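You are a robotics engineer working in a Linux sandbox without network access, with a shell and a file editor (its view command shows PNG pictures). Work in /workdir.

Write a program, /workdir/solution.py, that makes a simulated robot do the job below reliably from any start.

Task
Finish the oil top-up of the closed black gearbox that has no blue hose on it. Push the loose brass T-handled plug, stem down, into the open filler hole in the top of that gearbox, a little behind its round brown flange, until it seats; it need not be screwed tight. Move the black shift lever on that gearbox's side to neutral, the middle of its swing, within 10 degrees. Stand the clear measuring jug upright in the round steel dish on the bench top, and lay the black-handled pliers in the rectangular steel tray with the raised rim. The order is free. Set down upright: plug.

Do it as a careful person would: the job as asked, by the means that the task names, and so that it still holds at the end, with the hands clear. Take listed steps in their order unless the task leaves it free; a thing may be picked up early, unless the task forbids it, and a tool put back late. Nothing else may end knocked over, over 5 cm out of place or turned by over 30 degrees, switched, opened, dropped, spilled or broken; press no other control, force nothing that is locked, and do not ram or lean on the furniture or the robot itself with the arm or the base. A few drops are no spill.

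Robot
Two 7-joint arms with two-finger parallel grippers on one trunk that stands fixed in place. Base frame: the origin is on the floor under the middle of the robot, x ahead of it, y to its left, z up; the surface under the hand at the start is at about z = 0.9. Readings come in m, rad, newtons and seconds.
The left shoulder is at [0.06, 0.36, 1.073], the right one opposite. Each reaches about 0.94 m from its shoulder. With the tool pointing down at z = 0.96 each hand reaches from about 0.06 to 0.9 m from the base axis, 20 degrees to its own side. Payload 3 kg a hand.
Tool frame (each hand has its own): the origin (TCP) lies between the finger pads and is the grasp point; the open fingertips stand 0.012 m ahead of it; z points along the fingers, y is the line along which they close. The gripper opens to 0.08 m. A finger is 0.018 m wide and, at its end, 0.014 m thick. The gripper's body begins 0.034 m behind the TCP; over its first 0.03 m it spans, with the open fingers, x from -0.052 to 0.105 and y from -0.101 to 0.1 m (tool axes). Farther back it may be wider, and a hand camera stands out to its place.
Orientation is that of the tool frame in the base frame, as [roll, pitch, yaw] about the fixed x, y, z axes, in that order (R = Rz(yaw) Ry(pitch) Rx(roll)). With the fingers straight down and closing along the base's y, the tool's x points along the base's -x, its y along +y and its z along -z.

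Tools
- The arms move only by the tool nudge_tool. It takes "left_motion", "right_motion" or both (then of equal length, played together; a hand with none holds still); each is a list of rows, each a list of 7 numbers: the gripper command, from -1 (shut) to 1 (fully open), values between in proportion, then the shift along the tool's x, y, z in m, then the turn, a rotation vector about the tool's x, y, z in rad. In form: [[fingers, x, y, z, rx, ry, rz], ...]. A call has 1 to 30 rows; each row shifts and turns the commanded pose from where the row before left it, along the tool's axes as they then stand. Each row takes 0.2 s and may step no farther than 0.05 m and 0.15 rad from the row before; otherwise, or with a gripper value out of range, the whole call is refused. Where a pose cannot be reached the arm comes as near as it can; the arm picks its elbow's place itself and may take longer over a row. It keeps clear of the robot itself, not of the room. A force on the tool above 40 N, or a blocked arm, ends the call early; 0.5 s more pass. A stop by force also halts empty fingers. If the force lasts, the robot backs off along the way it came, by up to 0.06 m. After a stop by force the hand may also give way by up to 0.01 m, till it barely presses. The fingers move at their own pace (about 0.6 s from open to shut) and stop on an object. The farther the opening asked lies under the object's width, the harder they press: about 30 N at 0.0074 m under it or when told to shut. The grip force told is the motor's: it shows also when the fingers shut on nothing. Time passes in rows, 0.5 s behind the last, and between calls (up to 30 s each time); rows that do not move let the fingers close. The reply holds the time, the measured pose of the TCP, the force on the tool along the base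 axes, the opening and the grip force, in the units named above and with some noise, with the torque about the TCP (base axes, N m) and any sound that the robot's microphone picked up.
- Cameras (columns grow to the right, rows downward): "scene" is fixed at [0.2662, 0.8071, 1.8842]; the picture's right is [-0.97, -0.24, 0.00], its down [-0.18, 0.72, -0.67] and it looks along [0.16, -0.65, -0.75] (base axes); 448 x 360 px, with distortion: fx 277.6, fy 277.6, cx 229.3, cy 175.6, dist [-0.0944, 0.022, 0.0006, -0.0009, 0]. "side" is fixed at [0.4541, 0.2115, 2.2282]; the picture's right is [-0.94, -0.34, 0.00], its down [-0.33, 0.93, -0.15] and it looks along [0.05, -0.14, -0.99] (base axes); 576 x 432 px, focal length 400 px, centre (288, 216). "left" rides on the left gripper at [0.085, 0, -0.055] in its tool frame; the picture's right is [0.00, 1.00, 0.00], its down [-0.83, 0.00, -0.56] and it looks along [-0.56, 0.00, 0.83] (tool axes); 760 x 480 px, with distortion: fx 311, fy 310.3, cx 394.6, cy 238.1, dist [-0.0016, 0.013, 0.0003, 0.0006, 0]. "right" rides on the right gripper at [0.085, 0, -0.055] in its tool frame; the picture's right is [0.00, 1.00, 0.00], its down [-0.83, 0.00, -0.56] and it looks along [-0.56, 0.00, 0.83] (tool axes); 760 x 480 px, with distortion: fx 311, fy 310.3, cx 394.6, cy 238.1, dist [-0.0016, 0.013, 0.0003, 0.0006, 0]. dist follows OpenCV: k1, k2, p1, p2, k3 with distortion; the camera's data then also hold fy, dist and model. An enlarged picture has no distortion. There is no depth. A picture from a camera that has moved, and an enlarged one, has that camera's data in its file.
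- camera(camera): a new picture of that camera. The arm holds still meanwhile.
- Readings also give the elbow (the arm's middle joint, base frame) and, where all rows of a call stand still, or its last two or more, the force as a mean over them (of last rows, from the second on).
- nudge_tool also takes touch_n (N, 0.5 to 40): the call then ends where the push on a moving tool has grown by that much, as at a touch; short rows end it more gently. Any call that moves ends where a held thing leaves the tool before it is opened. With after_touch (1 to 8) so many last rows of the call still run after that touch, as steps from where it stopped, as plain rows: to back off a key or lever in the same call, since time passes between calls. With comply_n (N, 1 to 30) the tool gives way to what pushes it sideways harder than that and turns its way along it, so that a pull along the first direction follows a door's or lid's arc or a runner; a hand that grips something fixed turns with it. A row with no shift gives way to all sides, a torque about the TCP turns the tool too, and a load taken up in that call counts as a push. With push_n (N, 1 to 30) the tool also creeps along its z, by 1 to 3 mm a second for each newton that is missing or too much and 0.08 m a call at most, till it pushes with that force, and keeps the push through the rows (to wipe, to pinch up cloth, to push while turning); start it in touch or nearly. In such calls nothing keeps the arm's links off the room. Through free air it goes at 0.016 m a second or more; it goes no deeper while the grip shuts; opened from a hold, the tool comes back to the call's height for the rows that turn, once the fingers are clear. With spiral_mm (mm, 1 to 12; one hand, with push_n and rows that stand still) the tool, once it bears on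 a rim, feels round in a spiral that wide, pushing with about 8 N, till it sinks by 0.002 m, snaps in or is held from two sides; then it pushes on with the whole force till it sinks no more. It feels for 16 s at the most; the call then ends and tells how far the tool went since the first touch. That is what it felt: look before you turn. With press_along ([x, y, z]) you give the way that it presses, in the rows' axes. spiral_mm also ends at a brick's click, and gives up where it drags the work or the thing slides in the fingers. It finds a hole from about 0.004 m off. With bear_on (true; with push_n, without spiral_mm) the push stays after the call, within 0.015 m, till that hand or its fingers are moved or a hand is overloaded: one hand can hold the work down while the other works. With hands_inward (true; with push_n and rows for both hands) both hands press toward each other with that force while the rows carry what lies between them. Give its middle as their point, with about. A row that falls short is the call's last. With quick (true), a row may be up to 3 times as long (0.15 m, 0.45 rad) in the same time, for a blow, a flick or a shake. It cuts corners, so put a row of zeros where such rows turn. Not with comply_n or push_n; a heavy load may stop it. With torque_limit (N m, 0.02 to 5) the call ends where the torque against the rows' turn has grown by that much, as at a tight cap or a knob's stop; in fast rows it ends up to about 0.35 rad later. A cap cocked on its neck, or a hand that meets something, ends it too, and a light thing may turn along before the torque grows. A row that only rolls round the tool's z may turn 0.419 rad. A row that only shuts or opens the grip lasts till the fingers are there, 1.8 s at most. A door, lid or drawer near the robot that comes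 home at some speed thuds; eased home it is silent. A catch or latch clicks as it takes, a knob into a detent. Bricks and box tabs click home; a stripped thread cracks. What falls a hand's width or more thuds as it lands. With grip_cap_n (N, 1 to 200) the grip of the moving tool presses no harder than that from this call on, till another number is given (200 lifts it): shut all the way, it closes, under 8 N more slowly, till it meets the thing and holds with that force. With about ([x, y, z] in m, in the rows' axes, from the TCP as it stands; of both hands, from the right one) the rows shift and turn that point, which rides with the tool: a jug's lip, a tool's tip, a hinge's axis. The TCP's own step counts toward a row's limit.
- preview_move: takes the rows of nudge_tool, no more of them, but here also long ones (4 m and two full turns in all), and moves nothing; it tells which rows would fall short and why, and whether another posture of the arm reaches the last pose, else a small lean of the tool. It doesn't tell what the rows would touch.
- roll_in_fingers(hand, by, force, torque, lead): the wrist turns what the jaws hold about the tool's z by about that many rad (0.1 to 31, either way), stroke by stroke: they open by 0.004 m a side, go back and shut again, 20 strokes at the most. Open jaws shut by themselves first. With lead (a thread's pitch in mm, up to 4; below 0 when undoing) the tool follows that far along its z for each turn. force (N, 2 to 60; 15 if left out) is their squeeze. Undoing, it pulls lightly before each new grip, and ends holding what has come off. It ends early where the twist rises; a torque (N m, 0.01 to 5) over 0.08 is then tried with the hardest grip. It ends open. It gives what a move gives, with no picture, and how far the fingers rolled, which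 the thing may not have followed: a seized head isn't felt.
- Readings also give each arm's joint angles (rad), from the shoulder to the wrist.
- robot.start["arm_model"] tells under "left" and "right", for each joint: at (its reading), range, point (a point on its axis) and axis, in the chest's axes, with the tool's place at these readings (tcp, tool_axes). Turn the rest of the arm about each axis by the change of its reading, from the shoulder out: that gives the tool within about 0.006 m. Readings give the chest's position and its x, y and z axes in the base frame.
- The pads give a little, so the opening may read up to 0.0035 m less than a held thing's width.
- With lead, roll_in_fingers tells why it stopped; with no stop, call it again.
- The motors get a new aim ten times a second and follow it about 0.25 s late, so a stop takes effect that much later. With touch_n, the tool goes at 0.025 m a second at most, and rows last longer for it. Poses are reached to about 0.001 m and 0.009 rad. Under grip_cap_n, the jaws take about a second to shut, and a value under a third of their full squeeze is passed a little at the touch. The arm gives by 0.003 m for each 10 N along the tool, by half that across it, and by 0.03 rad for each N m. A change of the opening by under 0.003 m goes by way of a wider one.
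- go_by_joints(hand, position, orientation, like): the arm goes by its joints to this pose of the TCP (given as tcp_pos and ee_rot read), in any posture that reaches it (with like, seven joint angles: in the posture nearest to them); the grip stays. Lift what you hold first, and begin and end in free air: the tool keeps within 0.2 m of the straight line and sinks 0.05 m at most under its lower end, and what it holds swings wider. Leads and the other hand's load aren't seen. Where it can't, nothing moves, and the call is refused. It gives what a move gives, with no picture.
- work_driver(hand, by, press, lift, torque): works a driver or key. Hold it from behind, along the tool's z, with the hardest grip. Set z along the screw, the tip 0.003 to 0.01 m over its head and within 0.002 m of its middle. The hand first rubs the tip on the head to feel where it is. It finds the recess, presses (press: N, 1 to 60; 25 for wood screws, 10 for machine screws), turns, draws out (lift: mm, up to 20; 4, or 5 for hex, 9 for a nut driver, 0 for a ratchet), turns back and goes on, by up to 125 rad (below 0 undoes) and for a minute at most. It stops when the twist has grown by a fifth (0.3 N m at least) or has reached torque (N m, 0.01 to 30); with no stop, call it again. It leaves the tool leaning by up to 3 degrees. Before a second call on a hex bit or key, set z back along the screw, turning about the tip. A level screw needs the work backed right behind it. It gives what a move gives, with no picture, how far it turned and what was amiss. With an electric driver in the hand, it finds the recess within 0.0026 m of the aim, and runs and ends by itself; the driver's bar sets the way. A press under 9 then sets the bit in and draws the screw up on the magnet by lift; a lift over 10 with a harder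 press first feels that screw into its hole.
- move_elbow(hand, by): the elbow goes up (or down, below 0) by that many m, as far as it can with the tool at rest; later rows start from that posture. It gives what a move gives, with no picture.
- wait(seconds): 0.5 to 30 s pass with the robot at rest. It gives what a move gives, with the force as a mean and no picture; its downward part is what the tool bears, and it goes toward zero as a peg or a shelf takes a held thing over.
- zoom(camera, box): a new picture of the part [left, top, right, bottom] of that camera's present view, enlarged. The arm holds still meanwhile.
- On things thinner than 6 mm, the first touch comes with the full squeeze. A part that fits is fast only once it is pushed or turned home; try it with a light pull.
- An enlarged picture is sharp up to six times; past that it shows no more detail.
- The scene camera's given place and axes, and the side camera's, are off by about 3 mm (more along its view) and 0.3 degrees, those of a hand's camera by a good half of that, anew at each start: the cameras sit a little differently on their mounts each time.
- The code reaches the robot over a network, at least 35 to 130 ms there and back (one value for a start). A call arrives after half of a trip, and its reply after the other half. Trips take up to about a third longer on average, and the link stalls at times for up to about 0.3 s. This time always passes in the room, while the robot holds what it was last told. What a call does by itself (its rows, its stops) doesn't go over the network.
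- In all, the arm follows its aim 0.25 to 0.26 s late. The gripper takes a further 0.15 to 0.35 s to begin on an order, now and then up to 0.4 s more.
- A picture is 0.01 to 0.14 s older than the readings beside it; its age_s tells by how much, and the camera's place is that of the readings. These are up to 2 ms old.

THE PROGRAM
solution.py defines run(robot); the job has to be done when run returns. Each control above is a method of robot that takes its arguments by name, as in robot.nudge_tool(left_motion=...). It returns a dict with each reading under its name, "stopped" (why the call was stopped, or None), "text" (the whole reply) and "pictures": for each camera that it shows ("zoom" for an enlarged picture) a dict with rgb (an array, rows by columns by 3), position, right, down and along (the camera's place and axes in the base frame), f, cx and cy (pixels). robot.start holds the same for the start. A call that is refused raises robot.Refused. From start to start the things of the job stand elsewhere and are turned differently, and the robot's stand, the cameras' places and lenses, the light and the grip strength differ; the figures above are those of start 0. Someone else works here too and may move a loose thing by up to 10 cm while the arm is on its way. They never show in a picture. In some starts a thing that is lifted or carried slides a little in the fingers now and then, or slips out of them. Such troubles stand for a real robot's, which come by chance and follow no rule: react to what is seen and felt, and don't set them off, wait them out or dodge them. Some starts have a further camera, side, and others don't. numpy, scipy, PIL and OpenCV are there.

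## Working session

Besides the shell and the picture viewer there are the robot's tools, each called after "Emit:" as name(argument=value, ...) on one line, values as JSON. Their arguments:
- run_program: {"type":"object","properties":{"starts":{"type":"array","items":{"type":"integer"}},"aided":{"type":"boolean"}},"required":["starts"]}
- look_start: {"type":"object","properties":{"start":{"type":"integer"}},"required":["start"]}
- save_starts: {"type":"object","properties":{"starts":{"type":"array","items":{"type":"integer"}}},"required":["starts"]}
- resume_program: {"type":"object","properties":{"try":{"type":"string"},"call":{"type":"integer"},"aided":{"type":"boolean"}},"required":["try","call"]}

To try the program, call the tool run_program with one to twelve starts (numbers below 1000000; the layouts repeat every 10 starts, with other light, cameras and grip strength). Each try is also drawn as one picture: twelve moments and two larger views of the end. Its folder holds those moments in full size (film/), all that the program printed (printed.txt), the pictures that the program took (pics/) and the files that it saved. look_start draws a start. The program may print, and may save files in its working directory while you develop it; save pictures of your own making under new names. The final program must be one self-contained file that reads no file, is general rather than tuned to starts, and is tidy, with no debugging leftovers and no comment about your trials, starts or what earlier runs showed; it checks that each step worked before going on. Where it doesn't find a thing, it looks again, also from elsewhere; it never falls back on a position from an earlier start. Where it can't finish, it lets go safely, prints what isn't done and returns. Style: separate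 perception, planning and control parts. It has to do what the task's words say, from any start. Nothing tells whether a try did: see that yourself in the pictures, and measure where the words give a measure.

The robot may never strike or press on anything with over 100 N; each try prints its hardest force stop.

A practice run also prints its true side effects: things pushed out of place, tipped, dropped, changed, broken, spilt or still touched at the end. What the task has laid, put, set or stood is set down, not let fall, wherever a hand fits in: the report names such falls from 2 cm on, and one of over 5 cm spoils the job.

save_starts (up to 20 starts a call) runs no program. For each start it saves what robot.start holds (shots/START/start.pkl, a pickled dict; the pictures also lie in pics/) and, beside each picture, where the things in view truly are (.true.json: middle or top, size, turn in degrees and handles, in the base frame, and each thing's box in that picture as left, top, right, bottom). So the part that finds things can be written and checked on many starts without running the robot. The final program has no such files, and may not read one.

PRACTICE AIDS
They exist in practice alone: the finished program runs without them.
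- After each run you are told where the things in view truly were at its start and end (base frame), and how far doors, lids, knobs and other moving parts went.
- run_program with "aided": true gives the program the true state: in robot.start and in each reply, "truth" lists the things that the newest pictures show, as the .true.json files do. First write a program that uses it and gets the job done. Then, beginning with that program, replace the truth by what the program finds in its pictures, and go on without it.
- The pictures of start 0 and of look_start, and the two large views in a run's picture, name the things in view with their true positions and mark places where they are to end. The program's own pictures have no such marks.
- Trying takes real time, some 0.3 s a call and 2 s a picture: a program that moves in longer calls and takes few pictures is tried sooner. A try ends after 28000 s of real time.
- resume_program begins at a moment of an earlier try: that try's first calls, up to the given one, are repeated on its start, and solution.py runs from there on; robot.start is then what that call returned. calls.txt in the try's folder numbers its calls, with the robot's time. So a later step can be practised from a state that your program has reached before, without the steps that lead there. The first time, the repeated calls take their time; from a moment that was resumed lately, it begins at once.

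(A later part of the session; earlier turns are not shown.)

Emit:
run_program(starts=[20,21,22,25,26,27,28,29], aided=true)

```text
start 20: the program ran to its end; ended at 138 s after 110 calls; force stops 0; side effects: none; picture: runs/015_start20/film.png
truly, at the start (base frame, m): oil filler plug middle [0.44, 0.15, 0.918], turned -90.0 degrees; bolted gearbox middle [0.686, 0.03, 1.065], turned 90.0 degrees; bolted shift lever middle [0.615, -0.068, 1.171], turned to 31.9 degrees (shut -32.0, open 32.0); measuring jug middle [0.402, -0.18, 0.972], turned -129.0 degrees; parts dish top [0.611, -0.368, 0.914], turned -177.0 degrees; circlip pliers middle [0.572, 0.369, 0.905], turned -90.0 degrees; drying tray top [0.4, 0.416, 0.901], turned 94.0 degrees; bolted output coupling middle [0.52, 0.01, 1.112], turned to 0.0 degrees (shut 0.0, open 360.0)
truly, at the end (base frame, m): oil filler plug middle [0.617, 0.046, 1.208], turned -90.0 degrees; bolted gearbox middle [0.686, 0.03, 1.065], turned 90.0 degrees; bolted shift lever middle [0.611, -0.068, 1.172], turned to 0.1 degrees (shut -32.0, open 32.0); measuring jug middle [0.597, -0.376, 0.986], turned -141.0 degrees; parts dish top [0.611, -0.368, 0.914], turned -177.0 degrees; circlip pliers middle [0.414, 0.413, 0.909], turned -79.0 degrees; drying tray top [0.4, 0.416, 0.901], turned 94.0 degrees; bolted output coupling middle [0.52, 0.01, 1.112], turned to 0.0 degrees (shut 0.0, open 360.0); outer mounting bolt middle [0.7, 0.233, 1.149], turned to 0.0 degrees (shut 0.0, open 9474.0)
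truly, parts that move: bolted shift lever turns from -32 (shut) to 32 (open) degrees: 31.9 at the start, 0.1 to 31.9 on the way, 0.1 at the end; bolted output coupling turns from 0 (shut) to 360 (open) degrees: 0 at the start, 0 to 0 on the way, 0 at the end; outer mounting bolt turns from 0 (shut) to 9474 (open) degrees: 0 at the start, 0 to 0 on the way, 0 at the end; bolt shank slides from 0 (shut) to 42 (open) mm: 0 at the start, 0 to 0 on the way, 0 at the end; inner mounting bolt turns from 0 (shut) to 14283 (open) degrees: 0 at the start, 0 to 0 on the way, 0 at the end; bolt shank slides from 0 (shut) to 63 (open) mm: 0 at the start, 0 to 0 on the way, 0 at the end; bolted input shaft turns from 0 (shut) to 360 (open) degrees: 0 at the start, 0 to 0 on the way, 0 at the end; spanners drawer slides from 0 (shut) to 400 (open) mm: 0 at the start, 0 to 0 on the way, 0 at the end
gearbox: the right arm fell short

start 21: the program ran to its end; ended at 348 s after 251 calls; force stops 0; side effects: none; picture: runs/015_start21/film.png
truly, at the start (base frame, m): oil filler plug middle [0.39, 0.1, 0.918], turned -90.0 degrees; bolted gearbox middle [0.636, -0.02, 1.065], turned 90.0 degrees; bolted shift lever middle [0.565, -0.118, 1.171], turned to 31.9 degrees (shut -32.0, open 32.0); measuring jug middle [0.27, -0.122, 0.972], turned -90.0 degrees; parts dish top [0.62, -0.314, 0.914], turned -57.0 degrees; circlip pliers middle [0.522, 0.319, 0.905], turned -90.0 degrees; drying tray top [0.336, 0.28, 0.901], turned 15.0 degrees; bolted output coupling middle [0.47, -0.04, 1.112], turned to 0.0 degrees (shut 0.0, open 360.0); inner mounting bolt middle [0.65, -0.207, 1.148], turned to 0.0 degrees (shut 0.0, open 14283.0); bolt shank middle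 [0.65, -0.17, 1.148], slid to 0.0 (shut 0.0, open 0.063); bolt shank middle [0.65, 0.157, 1.149], slid to 0.0 (shut 0.0, open 0.042); outer mounting bolt middle [0.65, 0.183, 1.149], turned to 0.0 degrees (shut 0.0, open 9474.0)
truly, at the end (base frame, m): oil filler plug middle [0.567, -0.004, 1.208], turned -88.0 degrees; bolted gearbox middle [0.636, -0.02, 1.065], turned 90.0 degrees; bolted shift lever middle [0.561, -0.118, 1.172], turned to 0.0 degrees (shut -32.0, open 32.0); measuring jug middle [0.609, -0.323, 0.986], turned -135.0 degrees; parts dish top [0.62, -0.314, 0.914], turned -57.0 degrees; circlip pliers middle [0.343, 0.266, 0.909], turned -158.0 degrees; drying tray top [0.335, 0.279, 0.901], turned 14.0 degrees; bolted output coupling middle [0.47, -0.04, 1.112], turned to 0.0 degrees (shut 0.0, open 360.0); inner mounting bolt middle [0.65, -0.207, 1.148], turned to 0.0 degrees (shut 0.0, open 14283.0); outer mounting bolt middle [0.65, 0.183, 1.149], turned to 0.0 degrees (shut 0.0, open 9474.0); bolt shank middle [0.65, -0.17, 1.148], slid to 0.0 (shut 0.0, open 0.063); bolt shank middle [0.65, 0.157, 1.149], slid to 0.0 (shut 0.0, open 0.042)
truly, parts that move: bolted shift lever turns from -32 (shut) to 32 (open) degrees: 31.9 at the start, 0 to 31.9 on the way, 0 at the end; bolted output coupling turns from 0 (shut) to 360 (open) degrees: 0 at the start, 0 to 0 on the way, 0 at the end; inner mounting bolt turns from 0 (shut) to 14283 (open) degrees: 0 at the start, 0 to 0 on the way, 0 at the end; bolt shank slides from 0 (shut) to 63 (open) mm: 0 at the start, 0 to 0 on the way, 0 at the end; bolt shank slides from 0 (shut) to 42 (open) mm: 0 at the start, 0 to 0 on the way, 0 at the end; outer mounting bolt turns from 0 (shut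) to 9474 (open) degrees: 0 at the start, 0 to 0 on the way, 0 at the end; bolted input shaft turns from 0 (shut) to 360 (open) degrees: 0 at the start, 0 to 0 on the way, 0 at the end; spanners drawer slides from 0 (shut) to 400 (open) mm: 0 at the start, 0 to 0 on the way, 0 at the end
pliers: the left arm fell short
pliers: the left arm fell short
pliers: the left arm fell short
pliers: the left arm fell short

start 22: the program ran to its end; ended at 153 s after 118 calls; force stops 0; side effects: none; picture: runs/015_start22/film.png
truly, at the start (base frame, m): oil filler plug middle [0.44, 0.2, 0.918], turned -90.0 degrees; bolted gearbox middle [0.686, 0.08, 1.065], turned 90.0 degrees; bolted shift lever middle [0.615, -0.018, 1.171], turned to 31.9 degrees (shut -32.0, open 32.0); measuring jug middle [0.35, -0.194, 0.972], turned -8.0 degrees; parts dish top [0.672, -0.245, 0.914], turned 101.0 degrees; circlip pliers middle [0.572, 0.419, 0.905], turned -90.0 degrees; drying tray top [0.373, 0.48, 0.901], turned -7.0 degrees; inner mounting bolt middle [0.7, -0.107, 1.148], turned to 0.0 degrees (shut 0.0, open 14283.0); bolt shank middle [0.7, -0.07, 1.148], slid to 0.0 (shut 0.0, open 0.063); bolted output coupling middle [0.52, 0.06, 1.112], turned to 0.0 degrees (shut 0.0, open 360.0); bolt shank middle [0.7, 0.256, 1.149], slid to 0.0 (shut 0.0, open 0.042); outer mounting bolt middle [0.7, 0.283, 1.149], turned to 0.0 degrees (shut 0.0, open 9474.0)
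truly, at the end (base frame, m): oil filler plug middle [0.617, 0.096, 1.208], turned -88.0 degrees; bolted gearbox middle [0.686, 0.08, 1.065], turned 90.0 degrees; bolted shift lever middle [0.611, -0.018, 1.172], turned to 0.1 degrees (shut -32.0, open 32.0); measuring jug middle [0.659, -0.255, 0.986], turned -135.0 degrees; parts dish top [0.672, -0.245, 0.914], turned 101.0 degrees; circlip pliers middle [0.378, 0.492, 0.909], turned -1.0 degrees; drying tray top [0.373, 0.48, 0.901], turned -7.0 degrees; bolted output coupling middle [0.52, 0.06, 1.112], turned to 0.0 degrees (shut 0.0, open 360.0); outer mounting bolt middle [0.7, 0.283, 1.149], turned to 0.0 degrees (shut 0.0, open 9474.0); bolt shank middle [0.7, 0.256, 1.149], slid to 0.0 (shut 0.0, open 0.042)
truly, parts that move: bolted shift lever turns from -32 (shut) to 32 (open) degrees: 31.9 at the start, 0.1 to 31.9 on the way, 0.1 at the end; inner mounting bolt turns from 0 (shut) to 14283 (open) degrees: 0 at the start, 0 to 0 on the way, 0 at the end; bolt shank slides from 0 (shut) to 63 (open) mm: 0 at the start, 0 to 0 on the way, 0 at the end; bolted output coupling turns from 0 (shut) to 360 (open) degrees: 0 at the start, 0 to 0 on the way, 0 at the end; bolt shank slides from 0 (shut) to 42 (open) mm: 0 at the start, 0 to 0 on the way, 0 at the end; outer mounting bolt turns from 0 (shut) to 9474 (open) degrees: 0 at the start, 0 to 0 on the way, 0 at the end; bolted input shaft turns from 0 (shut) to 360 (open) degrees: 0 at the start, 0 to 0 on the way, 0 at the end; heater dial turns from 0 (shut) to 90 (open) degrees: 0 at the start, 0 to 0 on the way, 0 at the end

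start 25: the program ran to its end; ended at 134 s after 101 calls; force stops 0; side effects: none; picture: runs/015_start25/film.png
truly, at the start (base frame, m): oil filler plug middle [0.44, 0.2, 0.918], turned -90.0 degrees; bolted gearbox middle [0.686, 0.08, 1.065], turned 90.0 degrees; bolted shift lever middle [0.615, -0.017, 1.171], turned to 31.9 degrees (shut -32.0, open 32.0); measuring jug middle [0.44, -0.122, 0.972], turned 98.0 degrees; parts dish top [0.665, -0.194, 0.914], turned -163.0 degrees; circlip pliers middle [0.571, 0.419, 0.905], turned -90.0 degrees; drying tray top [0.41, 0.505, 0.901], turned 96.0 degrees; bolted output coupling middle [0.52, 0.06, 1.112], turned to 0.0 degrees (shut 0.0, open 360.0); inner mounting bolt middle [0.7, -0.107, 1.148], turned to 0.0 degrees (shut 0.0, open 14283.0); bolt shank middle [0.7, -0.07, 1.148], slid to 0.0 (shut 0.0, open 0.063); outer mounting bolt middle [0.7, 0.283, 1.149], turned to 0.0 degrees (shut 0.0, open 9474.0); bolt shank middle [0.7, 0.257, 1.149], slid to 0.0 (shut 0.0, open 0.042)
truly, at the end (base frame, m): oil filler plug middle [0.617, 0.096, 1.208], turned -90.0 degrees; bolted gearbox middle [0.686, 0.08, 1.065], turned 90.0 degrees; bolted shift lever middle [0.611, -0.017, 1.172], turned to 0.0 degrees (shut -32.0, open 32.0); measuring jug middle [0.658, -0.184, 0.986], turned 128.0 degrees; parts dish top [0.665, -0.194, 0.914], turned -163.0 degrees; circlip pliers middle [0.426, 0.51, 0.909], turned -77.0 degrees; drying tray top [0.41, 0.505, 0.901], turned 96.0 degrees; bolted output coupling middle [0.52, 0.06, 1.112], turned to 0.0 degrees (shut 0.0, open 360.0); outer mounting bolt middle [0.7, 0.283, 1.149], turned to 0.0 degrees (shut 0.0, open 9474.0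); bolt shank middle [0.7, 0.257, 1.149], slid to 0.0 (shut 0.0, open 0.042)
truly, parts that move: bolted shift lever turns from -32 (shut) to 32 (open) degrees: 31.9 at the start, -0 to 31.9 on the way, 0 at the end; bolted output coupling turns from 0 (shut) to 360 (open) degrees: 0 at the start, 0 to 0 on the way, 0 at the end; inner mounting bolt turns from 0 (shut) to 14283 (open) degrees: 0 at the start, 0 to 0 on the way, 0 at the end; bolt shank slides from 0 (shut) to 63 (open) mm: 0 at the start, 0 to 0 on the way, 0 at the end; outer mounting bolt turns from 0 (shut) to 9474 (open) degrees: 0 at the start, 0 to 0 on the way, 0 at the end; bolt shank slides from 0 (shut) to 42 (open) mm: 0 at the start, 0 to 0 on the way, 0 at the end; bolted input shaft turns from 0 (shut) to 360 (open) degrees: 0 at the start, 0 to 0 on the way, 0 at the end; heater dial turns from 0 (shut) to 90 (open) degrees: 0 at the start, 0 to 0 on the way, 0 at the end

start 26: the program ran to its end; ended at 127 s after 112 calls; force stops 0; side effects: none; picture: runs/015_start26/film.png
truly, at the start (base frame, m): oil filler plug middle [0.39, 0.15, 0.918], turned -90.0 degrees; bolted gearbox middle [0.636, 0.03, 1.065], turned 90.0 degrees; bolted shift lever middle [0.565, -0.068, 1.171], turned to 31.9 degrees (shut -32.0, open 32.0); measuring jug middle [0.338, -0.207, 0.972], turned -91.0 degrees; parts dish top [0.53, -0.348, 0.914], turned 157.0 degrees; circlip pliers middle [0.522, 0.369, 0.905], turned -90.0 degrees; drying tray top [0.345, 0.454, 0.901], turned 89.0 degrees; bolted output coupling middle [0.47, 0.01, 1.112], turned to 0.0 degrees (shut 0.0, open 360.0); bolt shank middle [0.65, -0.12, 1.148], slid to 0.0 (shut 0.0, open 0.063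); inner mounting bolt middle [0.65, -0.157, 1.148], turned to 0.0 degrees (shut 0.0, open 14283.0)
truly, at the end (base frame, m): oil filler plug middle [0.567, 0.046, 1.208], turned -85.0 degrees; bolted gearbox middle [0.636, 0.03, 1.065], turned 90.0 degrees; bolted shift lever middle [0.561, -0.068, 1.172], turned to 0.1 degrees (shut -32.0, open 32.0); measuring jug middle [0.519, -0.358, 0.986], turned -140.0 degrees; parts dish top [0.53, -0.348, 0.914], turned 157.0 degrees; circlip pliers middle [0.361, 0.457, 0.909], turned -85.0 degrees; drying tray top [0.345, 0.454, 0.901], turned 89.0 degrees; bolted output coupling middle [0.47, 0.01, 1.112], turned to 0.0 degrees (shut 0.0, open 360.0); outer mounting bolt middle [0.65, 0.233, 1.149], turned to 0.0 degrees (shut 0.0, open 9474.0); bolt shank middle [0.65, 0.207, 1.149], slid to 0.0 (shut 0.0, open 0.042); inner mounting bolt middle [0.65, -0.157, 1.148], turned to 0.0 degrees (shut 0.0, open 14283.0); bolt shank middle [0.65, -0.12, 1.148], slid to 0.0 (shut 0.0, open 0.063)
truly, parts that move: bolted shift lever turns from -32 (shut) to 32 (open) degrees: 31.9 at the start, 0.1 to 31.9 on the way, 0.1 at the end; bolted output coupling turns from 0 (shut) to 360 (open) degrees: 0 at the start, 0 to 0 on the way, 0 at the end; bolt shank slides from 0 (shut) to 63 (open) mm: 0 at the start, 0 to 0 on the way, 0 at the end; inner mounting bolt turns from 0 (shut) to 14283 (open) degrees: 0 at the start, 0 to 0 on the way, 0 at the end; outer mounting bolt turns from 0 (shut) to 9474 (open) degrees: 0 at the start, 0 to 0 on the way, 0 at the end; bolt shank slides from 0 (shut) to 42 (open) mm: 0 at the start, 0 to 0 on the way, 0 at the end; bolted input shaft turns from 0 (shut) to 360 (open) degrees: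 0 at the start, 0 to 0 on the way, 0 at the end; spanners drawer slides from 0 (shut) to 400 (open) mm: 0 at the start, 0 to 0 on the way, 0 at the end

start 27: the program ran to its end; ended at 129 s after 100 calls; force stops 0; side effects: none; picture: runs/015_start27/film.png
truly, at the start (base frame, m): oil filler plug middle [0.44, 0.0, 0.918], turned -90.0 degrees; bolted gearbox middle [0.686, -0.12, 1.065], turned 90.0 degrees; bolted shift lever middle [0.615, -0.217, 1.171], turned to 31.9 degrees (shut -32.0, open 32.0); measuring jug middle [0.444, -0.181, 0.972], turned -77.0 degrees; parts dish top [0.651, -0.411, 0.914], turned 127.0 degrees; circlip pliers middle [0.571, 0.219, 0.905], turned -90.0 degrees; drying tray top [0.383, 0.43, 0.901], turned 116.0 degrees; bolted output coupling middle [0.52, -0.14, 1.112], turned to 0.0 degrees (shut 0.0, open 360.0); bolt shank middle [0.7, -0.27, 1.148], slid to 0.0 (shut 0.0, open 0.063); inner mounting bolt middle [0.7, -0.307, 1.148], turned to 0.0 degrees (shut 0.0, open 14283.0)
truly, at the end (base frame, m): oil filler plug middle [0.617, -0.104, 1.208], turned -88.0 degrees; bolted gearbox middle [0.686, -0.12, 1.065], turned 90.0 degrees; bolted shift lever middle [0.611, -0.217, 1.172], turned to 0.0 degrees (shut -32.0, open 32.0); measuring jug middle [0.638, -0.42, 0.986], turned -135.0 degrees; parts dish top [0.651, -0.411, 0.914], turned 127.0 degrees; circlip pliers middle [0.399, 0.427, 0.909], turned -58.0 degrees; drying tray top [0.383, 0.43, 0.901], turned 116.0 degrees; bolted output coupling middle [0.52, -0.14, 1.112], turned to 0.0 degrees (shut 0.0, open 360.0); bolt shank middle [0.7, -0.27, 1.148], slid to 0.0 (shut 0.0, open 0.063)
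truly, parts that move: bolted shift lever turns from -32 (shut) to 32 (open) degrees: 31.9 at the start, 0 to 31.9 on the way, 0 at the end; bolted output coupling turns from 0 (shut) to 360 (open) degrees: 0 at the start, 0 to 0 on the way, 0 at the end; bolt shank slides from 0 (shut) to 63 (open) mm: 0 at the start, 0 to 0 on the way, 0 at the end; inner mounting bolt turns from 0 (shut) to 14283 (open) degrees: 0 at the start, 0 to 0 on the way, 0 at the end; bolted input shaft turns from 0 (shut) to 360 (open) degrees: 0 at the start, 0 to 0 on the way, 0 at the end; bolt shank slides from 0 (shut) to 42 (open) mm: 0 at the start, 0 to 0 on the way, 0 at the end; outer mounting bolt turns from 0 (shut) to 9474 (open) degrees: 0 at the start, 0 to 0 on the way, 0 at the end; spanners drawer slides from 0 (shut) to 400 (open) mm: 0 at the start, 0 to 0 on the way, 0 at the end

start 28: the program ran to its end; ended at 234 s after 170 calls; force stops 0; side effects: gearbox b/cap tipped; oil jug tipped; picture: runs/015_start28/film.png
truly, at the start (base frame, m): oil filler plug middle [0.39, 0.2, 0.918], turned -90.0 degrees; bolted gearbox middle [0.636, 0.08, 1.065], turned 90.0 degrees; bolted shift lever middle [0.565, -0.017, 1.171], turned to 31.9 degrees (shut -32.0, open 32.0); measuring jug middle [0.318, -0.184, 0.972], turned 169.0 degrees; parts dish top [0.622, -0.226, 0.914], turned 16.0 degrees; circlip pliers middle [0.521, 0.419, 0.905], turned -90.0 degrees; drying tray top [0.318, 0.469, 0.901], turned 172.0 degrees; bolted output coupling middle [0.47, 0.06, 1.112], turned to 0.0 degrees (shut 0.0, open 360.0); inner mounting bolt middle [0.65, -0.107, 1.148], turned to 0.0 degrees (shut 0.0, open 14283.0); bolt shank middle [0.65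, -0.07, 1.148], slid to 0.0 (shut 0.0, open 0.063); bolt shank middle [0.65, 0.257, 1.149], slid to 0.0 (shut 0.0, open 0.042); outer mounting bolt middle [0.65, 0.283, 1.149], turned to 0.0 degrees (shut 0.0, open 9474.0)
truly, at the end (base frame, m): oil filler plug middle [0.398, 0.117, 0.91], turned 112.0 degrees; bolted gearbox middle [0.636, 0.08, 1.065], turned 90.0 degrees; bolted shift lever middle [0.561, -0.017, 1.172], turned to 0.0 degrees (shut -32.0, open 32.0); measuring jug middle [0.423, -0.353, 0.951], turned -140.0 degrees; parts dish top [0.621, -0.225, 0.914], turned 15.0 degrees; circlip pliers middle [0.317, 0.484, 0.909], turned -1.0 degrees; drying tray top [0.318, 0.469, 0.901], turned 172.0 degrees; bolted output coupling middle [0.47, 0.06, 1.112], turned to 0.0 degrees (shut 0.0, open 360.0); outer mounting bolt middle [0.65, 0.283, 1.149], turned to 0.0 degrees (shut 0.0, open 9474.0); bolt shank middle [0.65, 0.257, 1.149], slid to 0.0 (shut 0.0, open 0.042); inner mounting bolt middle [0.65, -0.107, 1.148], turned to 0.0 degrees (shut 0.0, open 14283.0)
truly, parts that move: bolted shift lever turns from -32 (shut) to 32 (open) degrees: 31.9 at the start, -0.1 to 31.9 on the way, 0 at the end; bolted output coupling turns from 0 (shut) to 360 (open) degrees: 0 at the start, 0 to 0 on the way, 0 at the end; inner mounting bolt turns from 0 (shut) to 14283 (open) degrees: 0 at the start, 0 to 0 on the way, 0 at the end; bolt shank slides from 0 (shut) to 63 (open) mm: 0 at the start, 0 to 0 on the way, 0 at the end; bolt shank slides from 0 (shut) to 42 (open) mm: 0 at the start, 0 to 0 on the way, 0 at the end; outer mounting bolt turns from 0 (shut) to 9474 (open) degrees: 0 at the start, 0 to 0 on the way, 0 at the end; bolted input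 shaft turns from 0 (shut) to 360 (open) degrees: 0 at the start, 0 to 0 on the way, 0 at the end; heater dial turns from 0 (shut) to 90 (open) degrees: 0 at the start, 0 to 0 on the way, 0 at the end
jug: the jug does not come to rest in the dish
jug: the jug cannot be seen any more
jug: the jug cannot be seen any more
jug: the jug cannot be seen any more
jug: the jug cannot be seen any more
plug: stopped in row 14 (left hand): the held thing left the tool; the commanded pose is now the measured one
plug: the plug cannot be reached
plug: the plug cannot be reached
plug: the plug cannot be reached
plug: the plug cannot be reached
Not done: the jug does not stand in the dish
Not done: the plug is not seated in the filler hole

start 29: the program ran to its end; ended at 132 s after 104 calls; force stops 0; side effects: none; picture: runs/015_start29/film.png
truly, at the start (base frame, m): oil filler plug middle [0.44, 0.2, 0.918], turned -90.0 degrees; bolted gearbox middle [0.686, 0.08, 1.065], turned 90.0 degrees; bolted shift lever middle [0.615, -0.017, 1.171], turned to 31.9 degrees (shut -32.0, open 32.0); measuring jug middle [0.386, -0.092, 0.972], turned 137.0 degrees; parts dish top [0.6, -0.23, 0.914], turned -80.0 degrees; circlip pliers middle [0.571, 0.419, 0.905], turned -90.0 degrees; drying tray top [0.38, 0.454, 0.901], turned 28.0 degrees; bolted output coupling middle [0.52, 0.06, 1.112], turned to 0.0 degrees (shut 0.0, open 360.0); outer mounting bolt middle [0.7, 0.283, 1.149], turned to 0.0 degrees (shut 0.0, open 9474.0); bolt shank middle [0.7, 0.257, 1.149], slid to 0.0 (shut 0.0, open 0.042); inner mounting bolt middle [0.7, -0.107, 1.148], turned to 0.0 degrees (shut 0.0, open 14283.0); bolt shank middle [0.7, -0.07, 1.148], slid to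 0.0 (shut 0.0, open 0.063)
truly, at the end (base frame, m): oil filler plug middle [0.617, 0.096, 1.208], turned -59.0 degrees; bolted gearbox middle [0.686, 0.08, 1.065], turned 90.0 degrees; bolted shift lever middle [0.611, -0.017, 1.172], turned to 0.0 degrees (shut -32.0, open 32.0); measuring jug middle [0.589, -0.222, 0.986], turned 140.0 degrees; parts dish top [0.6, -0.23, 0.914], turned -80.0 degrees; circlip pliers middle [0.393, 0.444, 0.909], turned -145.0 degrees; drying tray top [0.38, 0.454, 0.901], turned 28.0 degrees; bolted output coupling middle [0.52, 0.06, 1.112], turned to 0.0 degrees (shut 0.0, open 360.0); outer mounting bolt middle [0.7, 0.283, 1.149], turned to 0.0 degrees (shut 0.0, open 9474.0); bolt shank middle [0.7, 0.257, 1.149], slid to 0.0 (shut 0.0, open 0.042)
truly, parts that move: bolted shift lever turns from -32 (shut) to 32 (open) degrees: 31.9 at the start, 0 to 31.9 on the way, 0 at the end; bolted output coupling turns from 0 (shut) to 360 (open) degrees: 0 at the start, 0 to 0 on the way, 0 at the end; outer mounting bolt turns from 0 (shut) to 9474 (open) degrees: 0 at the start, 0 to 0 on the way, 0 at the end; bolt shank slides from 0 (shut) to 42 (open) mm: 0 at the start, 0 to 0 on the way, 0 at the end; inner mounting bolt turns from 0 (shut) to 14283 (open) degrees: 0 at the start, 0 to 0 on the way, 0 at the end; bolt shank slides from 0 (shut) to 63 (open) mm: 0 at the start, 0 to 0 on the way, 0 at the end; bolted input shaft turns from 0 (shut) to 360 (open) degrees: 0 at the start, 0 to 0 on the way, 0 at the end; heater dial turns from 0 (shut) to 90 (open) degrees: 0 at the start, 0 to 0 on the way, 0 at the end
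```

```bash
cd /workdir && grep -h CAL runs/015_*/log.txt | cut -c1-70; grep -h "spiral" runs/015_*/log.txt | cut -c1-120; echo; grep -B7 "PRINT" runs/015_start20/log.txt | cut -c1-140; echo;  grep -B8 -m1 "PRINT" runs/015_start21/log.txt | cut -c1-140; echo; awk '/plans jug/{f=1} /PRINT/{c++} f&&c<2' runs/015_start28/log.txt | grep -v " fit " | cut -c1-185
```

```text
[105 130.2] CAL True left [0.6 0.6 0.1]
[246 341.0] CAL True left [-0.8 -0.4  0.1]
[113 144.5] CAL True left [-0.3 -0.1 -0.2]
[ 96 126.3] CAL True left [-0.3  0.8 -0.2]
[107 119.4] CAL True left [ 0.7 -0.  -1.2]
[ 95 121.2] CAL True right [-0.4  0.  -0.4]
[ 99 124.6] CAL True left [-2.3 -1.  -1.7]
[246 341.0]    mv l 5 {'push_n': 12, 'spiral_mm': 4} [ 0.5663 -0.0024  1.22  ] w 0.0073 j7 -1.087 STOP stopped in row 5 
[ 99 124.6]    mv l 5 {'push_n': 12, 'spiral_mm': 4} [0.6151 0.0989 1.2197] w 0.0076 j7 -0.625 STOP stopped in row 5 (le

[ 18   3.1]   fit [18] 0.97 plug (0.4403,0.1481,0.9000) y90 t0 err[ 0.3 -1.9 -0. ] 0
[ 18   3.1]   fit [18] 0.96 plug (0.4432,0.1460,0.8919) y90 t1 err[ 3.2 -4.  -8.1] -0
[ 19   3.1] sight 1 [0.96, 0.66] plug (0.4404,0.1482,0.9000) y90 t0 err[ 0.4 -1.8 -0. ] 0 0.1s
[ 19   3.1]   fit [19] 0.64 plug (0.4233,0.1476,0.9167) y85 t113 err[-16.7  -2.4  16.7] -5
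[ 19   3.1]   fit [19] 0.97 plug (0.4403,0.1481,0.9000) y90 t0 err[ 0.3 -1.9 -0. ] 0
[ 19   3.1]   fit [19] 0.97 plug (0.4417,0.1471,0.8964) y90 t0 err[ 1.7 -2.9 -3.6] -0
[ 20  19.9]    mv r 14  [0.2875 0.1234 1.2845] w 0.0701 j7 -0.23  ['right hand out of reach, approached as far as the arm can: row 12 (row 1
[ 20  19.9] PRINT gearbox: the right arm fell short

[ 76  92.0]   fit [76] 0.45 pliers (0.3265,0.2739,0.9523) y-166 t0 err[-2.  -3.3  0.3] -0
[ 76  92.0]   fit [76] 0.76 pliers (0.3182,0.2753,0.9523) y-165 t5 err[-10.2  -1.9   0.3] -0
[ 76  92.0] held SLID pliers (0.3182,0.2753,0.9523) y-165 t5 err[-10.2  -1.9   0.3] -0 [-14.8 -16.5  14.7] -> [ -6.5 -16.3  14.7] true tilt 
[ 76  92.0] sight 1 [0.83, 0.6, 0.49, 0.47, 0.39] tray (0.3333,0.2780,0.9000) y14 t0 err[-1.7 -1.  -0. ] 0 0.3s
[ 76  92.0]   fit [76] 0.83 tray (0.3333,0.2780,0.9000) y14 t0 err[-1.7 -1.   0. ] 0
[ 76  92.0]   fit [76] 0.83 tray (0.3333,0.2780,0.9000) y14 t0 err[-1.7 -1.   0. ] 0
[ 77  93.4]    mv l 1  [0.3164 0.2931 0.9653] w 0.0095 j7 0.984  
[ 78  94.1]    mv l 13 {'touch_n': 3} [0.316  0.2934 0.9655] w 0.0095 j7 0.983  ["left hand out of reach, approached as far as the arm can: 
[ 78  94.1] PRINT pliers: the left arm fell short

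[ 27  36.1] plans jug 40 [('r', 2.26, -15), ('r', 2.47, -1), ('r', 2.62, -29), ('r', 2.71, 13)] 0.8s
[ 29  40.9]    mv r 15  [ 0.3168 -0.2439  1.135 ] w 0.0505 j7 0.606  
[ 30  40.9] sight 1 [0.76, 0.26, 0.22, 0.22, 0.21] jug (0.3325,-0.1898,0.9000) y167 t0 err[ 0.2 -3.   0. ] -2 0.6s
[ 31  43.2]    mv r 4  [ 0.3159 -0.2444  1.0694] w 0.0505 j7 0.614  
[ 32  44.0]    mv r 1  [ 0.315  -0.2454  1.0729] w 0.0505 j7 0.625  
[ 34  46.9]    mv r 10 {'touch_n': 3} [ 0.3155 -0.246   1.0281] w 0.0505 j7 0.62  
[ 36  48.4]    mv r 1 {'grip_cap_n': 200} [ 0.3156 -0.2458  1.0283] w 0.0041 j7 0.62  
[ 37  50.0]    mv r 5  [ 0.3143 -0.2454  1.0833] w 0.004 j7 0.63  
[ 38  50.0] held SLID jug (0.3307,-0.1951,0.9527) y166 t1 err[-0.5 -4.4  5.7] -3 [  0.8  47.9 132.5] -> [ -0.   42.7 134.2] true tilt 1
[ 39  51.1]    mv r 1  [ 0.3151 -0.2454  1.1014] w 0.004 j7 0.632  
[ 40  54.6]    mv r 14  [ 0.6062 -0.2779  1.1017] w 0.0033 j7 0.44  
[ 41  54.6] held SLID jug (0.5910,-0.2292,0.9734) y166 t14 err[-33.3  -4.7  12.4] -4 [ -0.   42.7 134.2] -> [ 29.6  34.3 130.4] true tilt 2
[ 41  54.6] sight 1 [0.96, 0.35, 0.31, 0.3, 0.23] dish (0.6224,-0.2280,0.9000) y0 t0 err[ 0.4 -2.   0. ] 0 0.1s
[ 42  56.2]    mv r 3  [ 0.6063 -0.2691  1.0999] w 0.0033 j7 0.564  
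[ 43  58.6]    mv r 13 {'touch_n': 3} [ 0.6052 -0.2694  1.0686] w 0.0033 j7 0.562 STOP touch 
[ 44  59.8]    mv r 3  [ 0.6071 -0.2691  1.0997] w 0.0033 j7 0.572  
[ 45  59.8] held lost jug (0.6235,-0.2280,0.9689) y165 t0 err[-17.7  -8.3  27.9] -4 [ 29.6  34.3 130.4] -> [ 29.6  34.3 130.4] true tilt 16
[ 45  59.8] sight 1 [0.94, 0.45, 0.3, 0.26, 0.18] dish (0.6231,-0.2279,0.9000) y0 t0 err[ 1.1 -1.9  0. ] 0 0.2s
[ 46  62.7]    mv r 13 {'touch_n': 3} [ 0.6059 -0.2699  1.0685] w 0.0033 j7 0.572 STOP touch 
[ 47  63.9]    mv r 3  [ 0.6074 -0.2686  1.0989] w 0.0033 j7 0.567  
[ 48  63.9] held lost jug (0.6226,-0.2287,0.9676) y165 t1 err[-18.7  -7.9  29.6] -4 [ 29.6  34.3 130.4] -> [ 29.6  34.3 130.4] true tilt 16
[ 48  63.9] sight 1 [0.96, 0.46, 0.31, 0.26, 0.17] dish (0.6237,-0.2279,0.9000) y0 t0 err[ 1.7 -1.9  0. ] 0 0.2s
[ 49  65.3]    mv r 1  [ 0.6077 -0.2702  1.0995] w 0.0033 j7 0.562  
[ 50  67.7]    mv r 13 {'touch_n': 3} [ 0.6069 -0.2694  1.0683] w 0.0033 j7 0.564 STOP touch 
[ 51  68.9]    mv r 3  [ 0.6072 -0.2693  1.0996] w 0.0033 j7 0.569  
[ 52  68.9] held lost jug (0.6224,-0.2287,0.9685) y165 t1 err[-18.9  -8.   28.5] -4 [ 29.6  34.3 130.4] -> [ 29.6  34.3 130.4] true tilt 15
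[ 52  68.9] sight 1 [0.95, 0.44, 0.31, 0.26, 0.18] dish (0.6234,-0.2281,0.9000) y0 t0 err[ 1.4 -2.1  0. ] 0 0.2s
[ 53  70.2]    mv r 1  [ 0.6082 -0.2694  1.0998] w 0.0033 j7 0.565  
[ 54  72.5]    mv r 13 {'touch_n': 3} [ 0.6075 -0.2695  1.0682] w 0.0033 j7 0.567 STOP touch 
[ 55  73.8]    mv r 3  [ 0.6072 -0.2685  1.1   ] w 0.0033 j7 0.562  
[ 56  73.8] held lost jug (0.6233,-0.2273,0.9692) y165 t0 err[-17.9  -7.6  29.2] -4 [ 29.6  34.3 130.4] -> [ 29.6  34.3 130.4] true tilt 16
[ 56  73.8] sight 1 [0.94, 0.94, 0.29, 0.27, 0.18] dish (0.6234,-0.2276,0.9000) y0 t0 err[ 1.4 -1.6  0. ] 0 0.2s
[ 57  76.7]    mv r 13 {'touch_n': 3} [ 0.6062 -0.2693  1.0682] w 0.0033 j7 0.564 STOP touch 
[ 58  77.9]    mv r 3  [ 0.6073 -0.269   1.0991] w 0.0033 j7 0.572  
[ 58  77.9] PRINT jug: the jug does not come to rest in the dish
[ 59  81.3]    mv r 14  [ 0.3167 -0.2452  1.0992] w 0.0001 j7 0.641  
[ 60  82.2]    mv r 1  [ 0.3169 -0.2453  1.0993] w 0.0001 j7 0.641 STOP stopped in row 1 (right hand): the held thing left the tool; the commanded pose is now the measured one 
[ 61  88.8]    mv r 30 {'touch_n': 3} [ 0.3173 -0.2479  0.9489] w 0.0001 j7 0.173  
[ 62  91.2]    mv r 10 {'touch_n': 3} [ 0.3175 -0.2464  0.9131] w 0.0001 j7 0.009 STOP touch 
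[ 63  92.9]    mv r 1 {'grip_cap_n': 200} [ 0.3179 -0.2452  0.9152] w 0.0497 j7 0.014  
[ 64  94.3]    mv r 4  [ 0.3167 -0.2474  0.9584] w 0.0507 j7 0.061  
[ 65  95.1]    mv r 1 {'grip_cap_n': 200} [ 0.3168 -0.2474  0.9583] w 0.0507 j7 0.061  
[ 66  97.8]    mv r 10 {'touch_n': 8} [ 0.3163 -0.2473  1.0033] w 0.0507 j7 0.089  
[ 67 100.4]    mv r 10  [ 0.3166 -0.246   1.3706] w 0.0507 j7 0.215  
[ 68 101.8]    mv r 4  [ 0.3082 -0.2703  1.3701] w 0.0507 j7 -0.054  
[ 69 103.1]    mv r 1 {'grip_cap_n': 200} [ 0.3085 -0.2706  1.3701] w 0.0799 j7 -0.056  
[ 71 103.1] sight 2 [0.44, 0.34, 0.31, 0.31, 0.22] jug (0.4953,-0.4783,0.9000) y131 t0 err[  61.2 -134.6   37. ] -89 3.6s
[ 72 103.1] sight 1 [0.43, 0.13, 0.13, 0.13, 0.13] jug (0.4951,-0.4772,0.9000) y134 t0 err[  61.  -133.5   37. ] -86 0.3s
[ 73 103.1] sight 1 [0.33, 0.05, 0.05, 0.05, 0.05] jug (0.5990,0.4296,0.9000) y-115 t0 err[164.8 773.3  37. ] 25 0.3s
[ 74 103.1] sight 1 [0.5, 0.15, 0.15, 0.15, 0.15] jug (0.5389,-0.2366,0.9000) y125 t0 err[104.8 107.   37. ] -95 0.3s
[ 75 103.1] sight 1 [0.37, 0.16, 0.16, 0.16, 0.16] jug (0.7150,0.3747,0.9000) y-33 t0 err[280.9 718.4  37. ] 107 0.3s
[ 75 103.1] plans jug 20 [('r', 2.27, -50), ('r', 2.36, -36), ('r', 2.39, 129), ('r', 2.51, -22)] 0.6s
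[ 77 112.4]    mv r 10  [ 0.4491 -0.5156  1.1439] w 0.0501 j7 0.314  
[ 78 112.4] sight 1 [0.35, 0.28, 0.21, 0.18, 0.09] jug (0.6136,-0.5472,0.9000) y179 t0 err[ 179.5 -203.5   37. ] -41 0.5s
```

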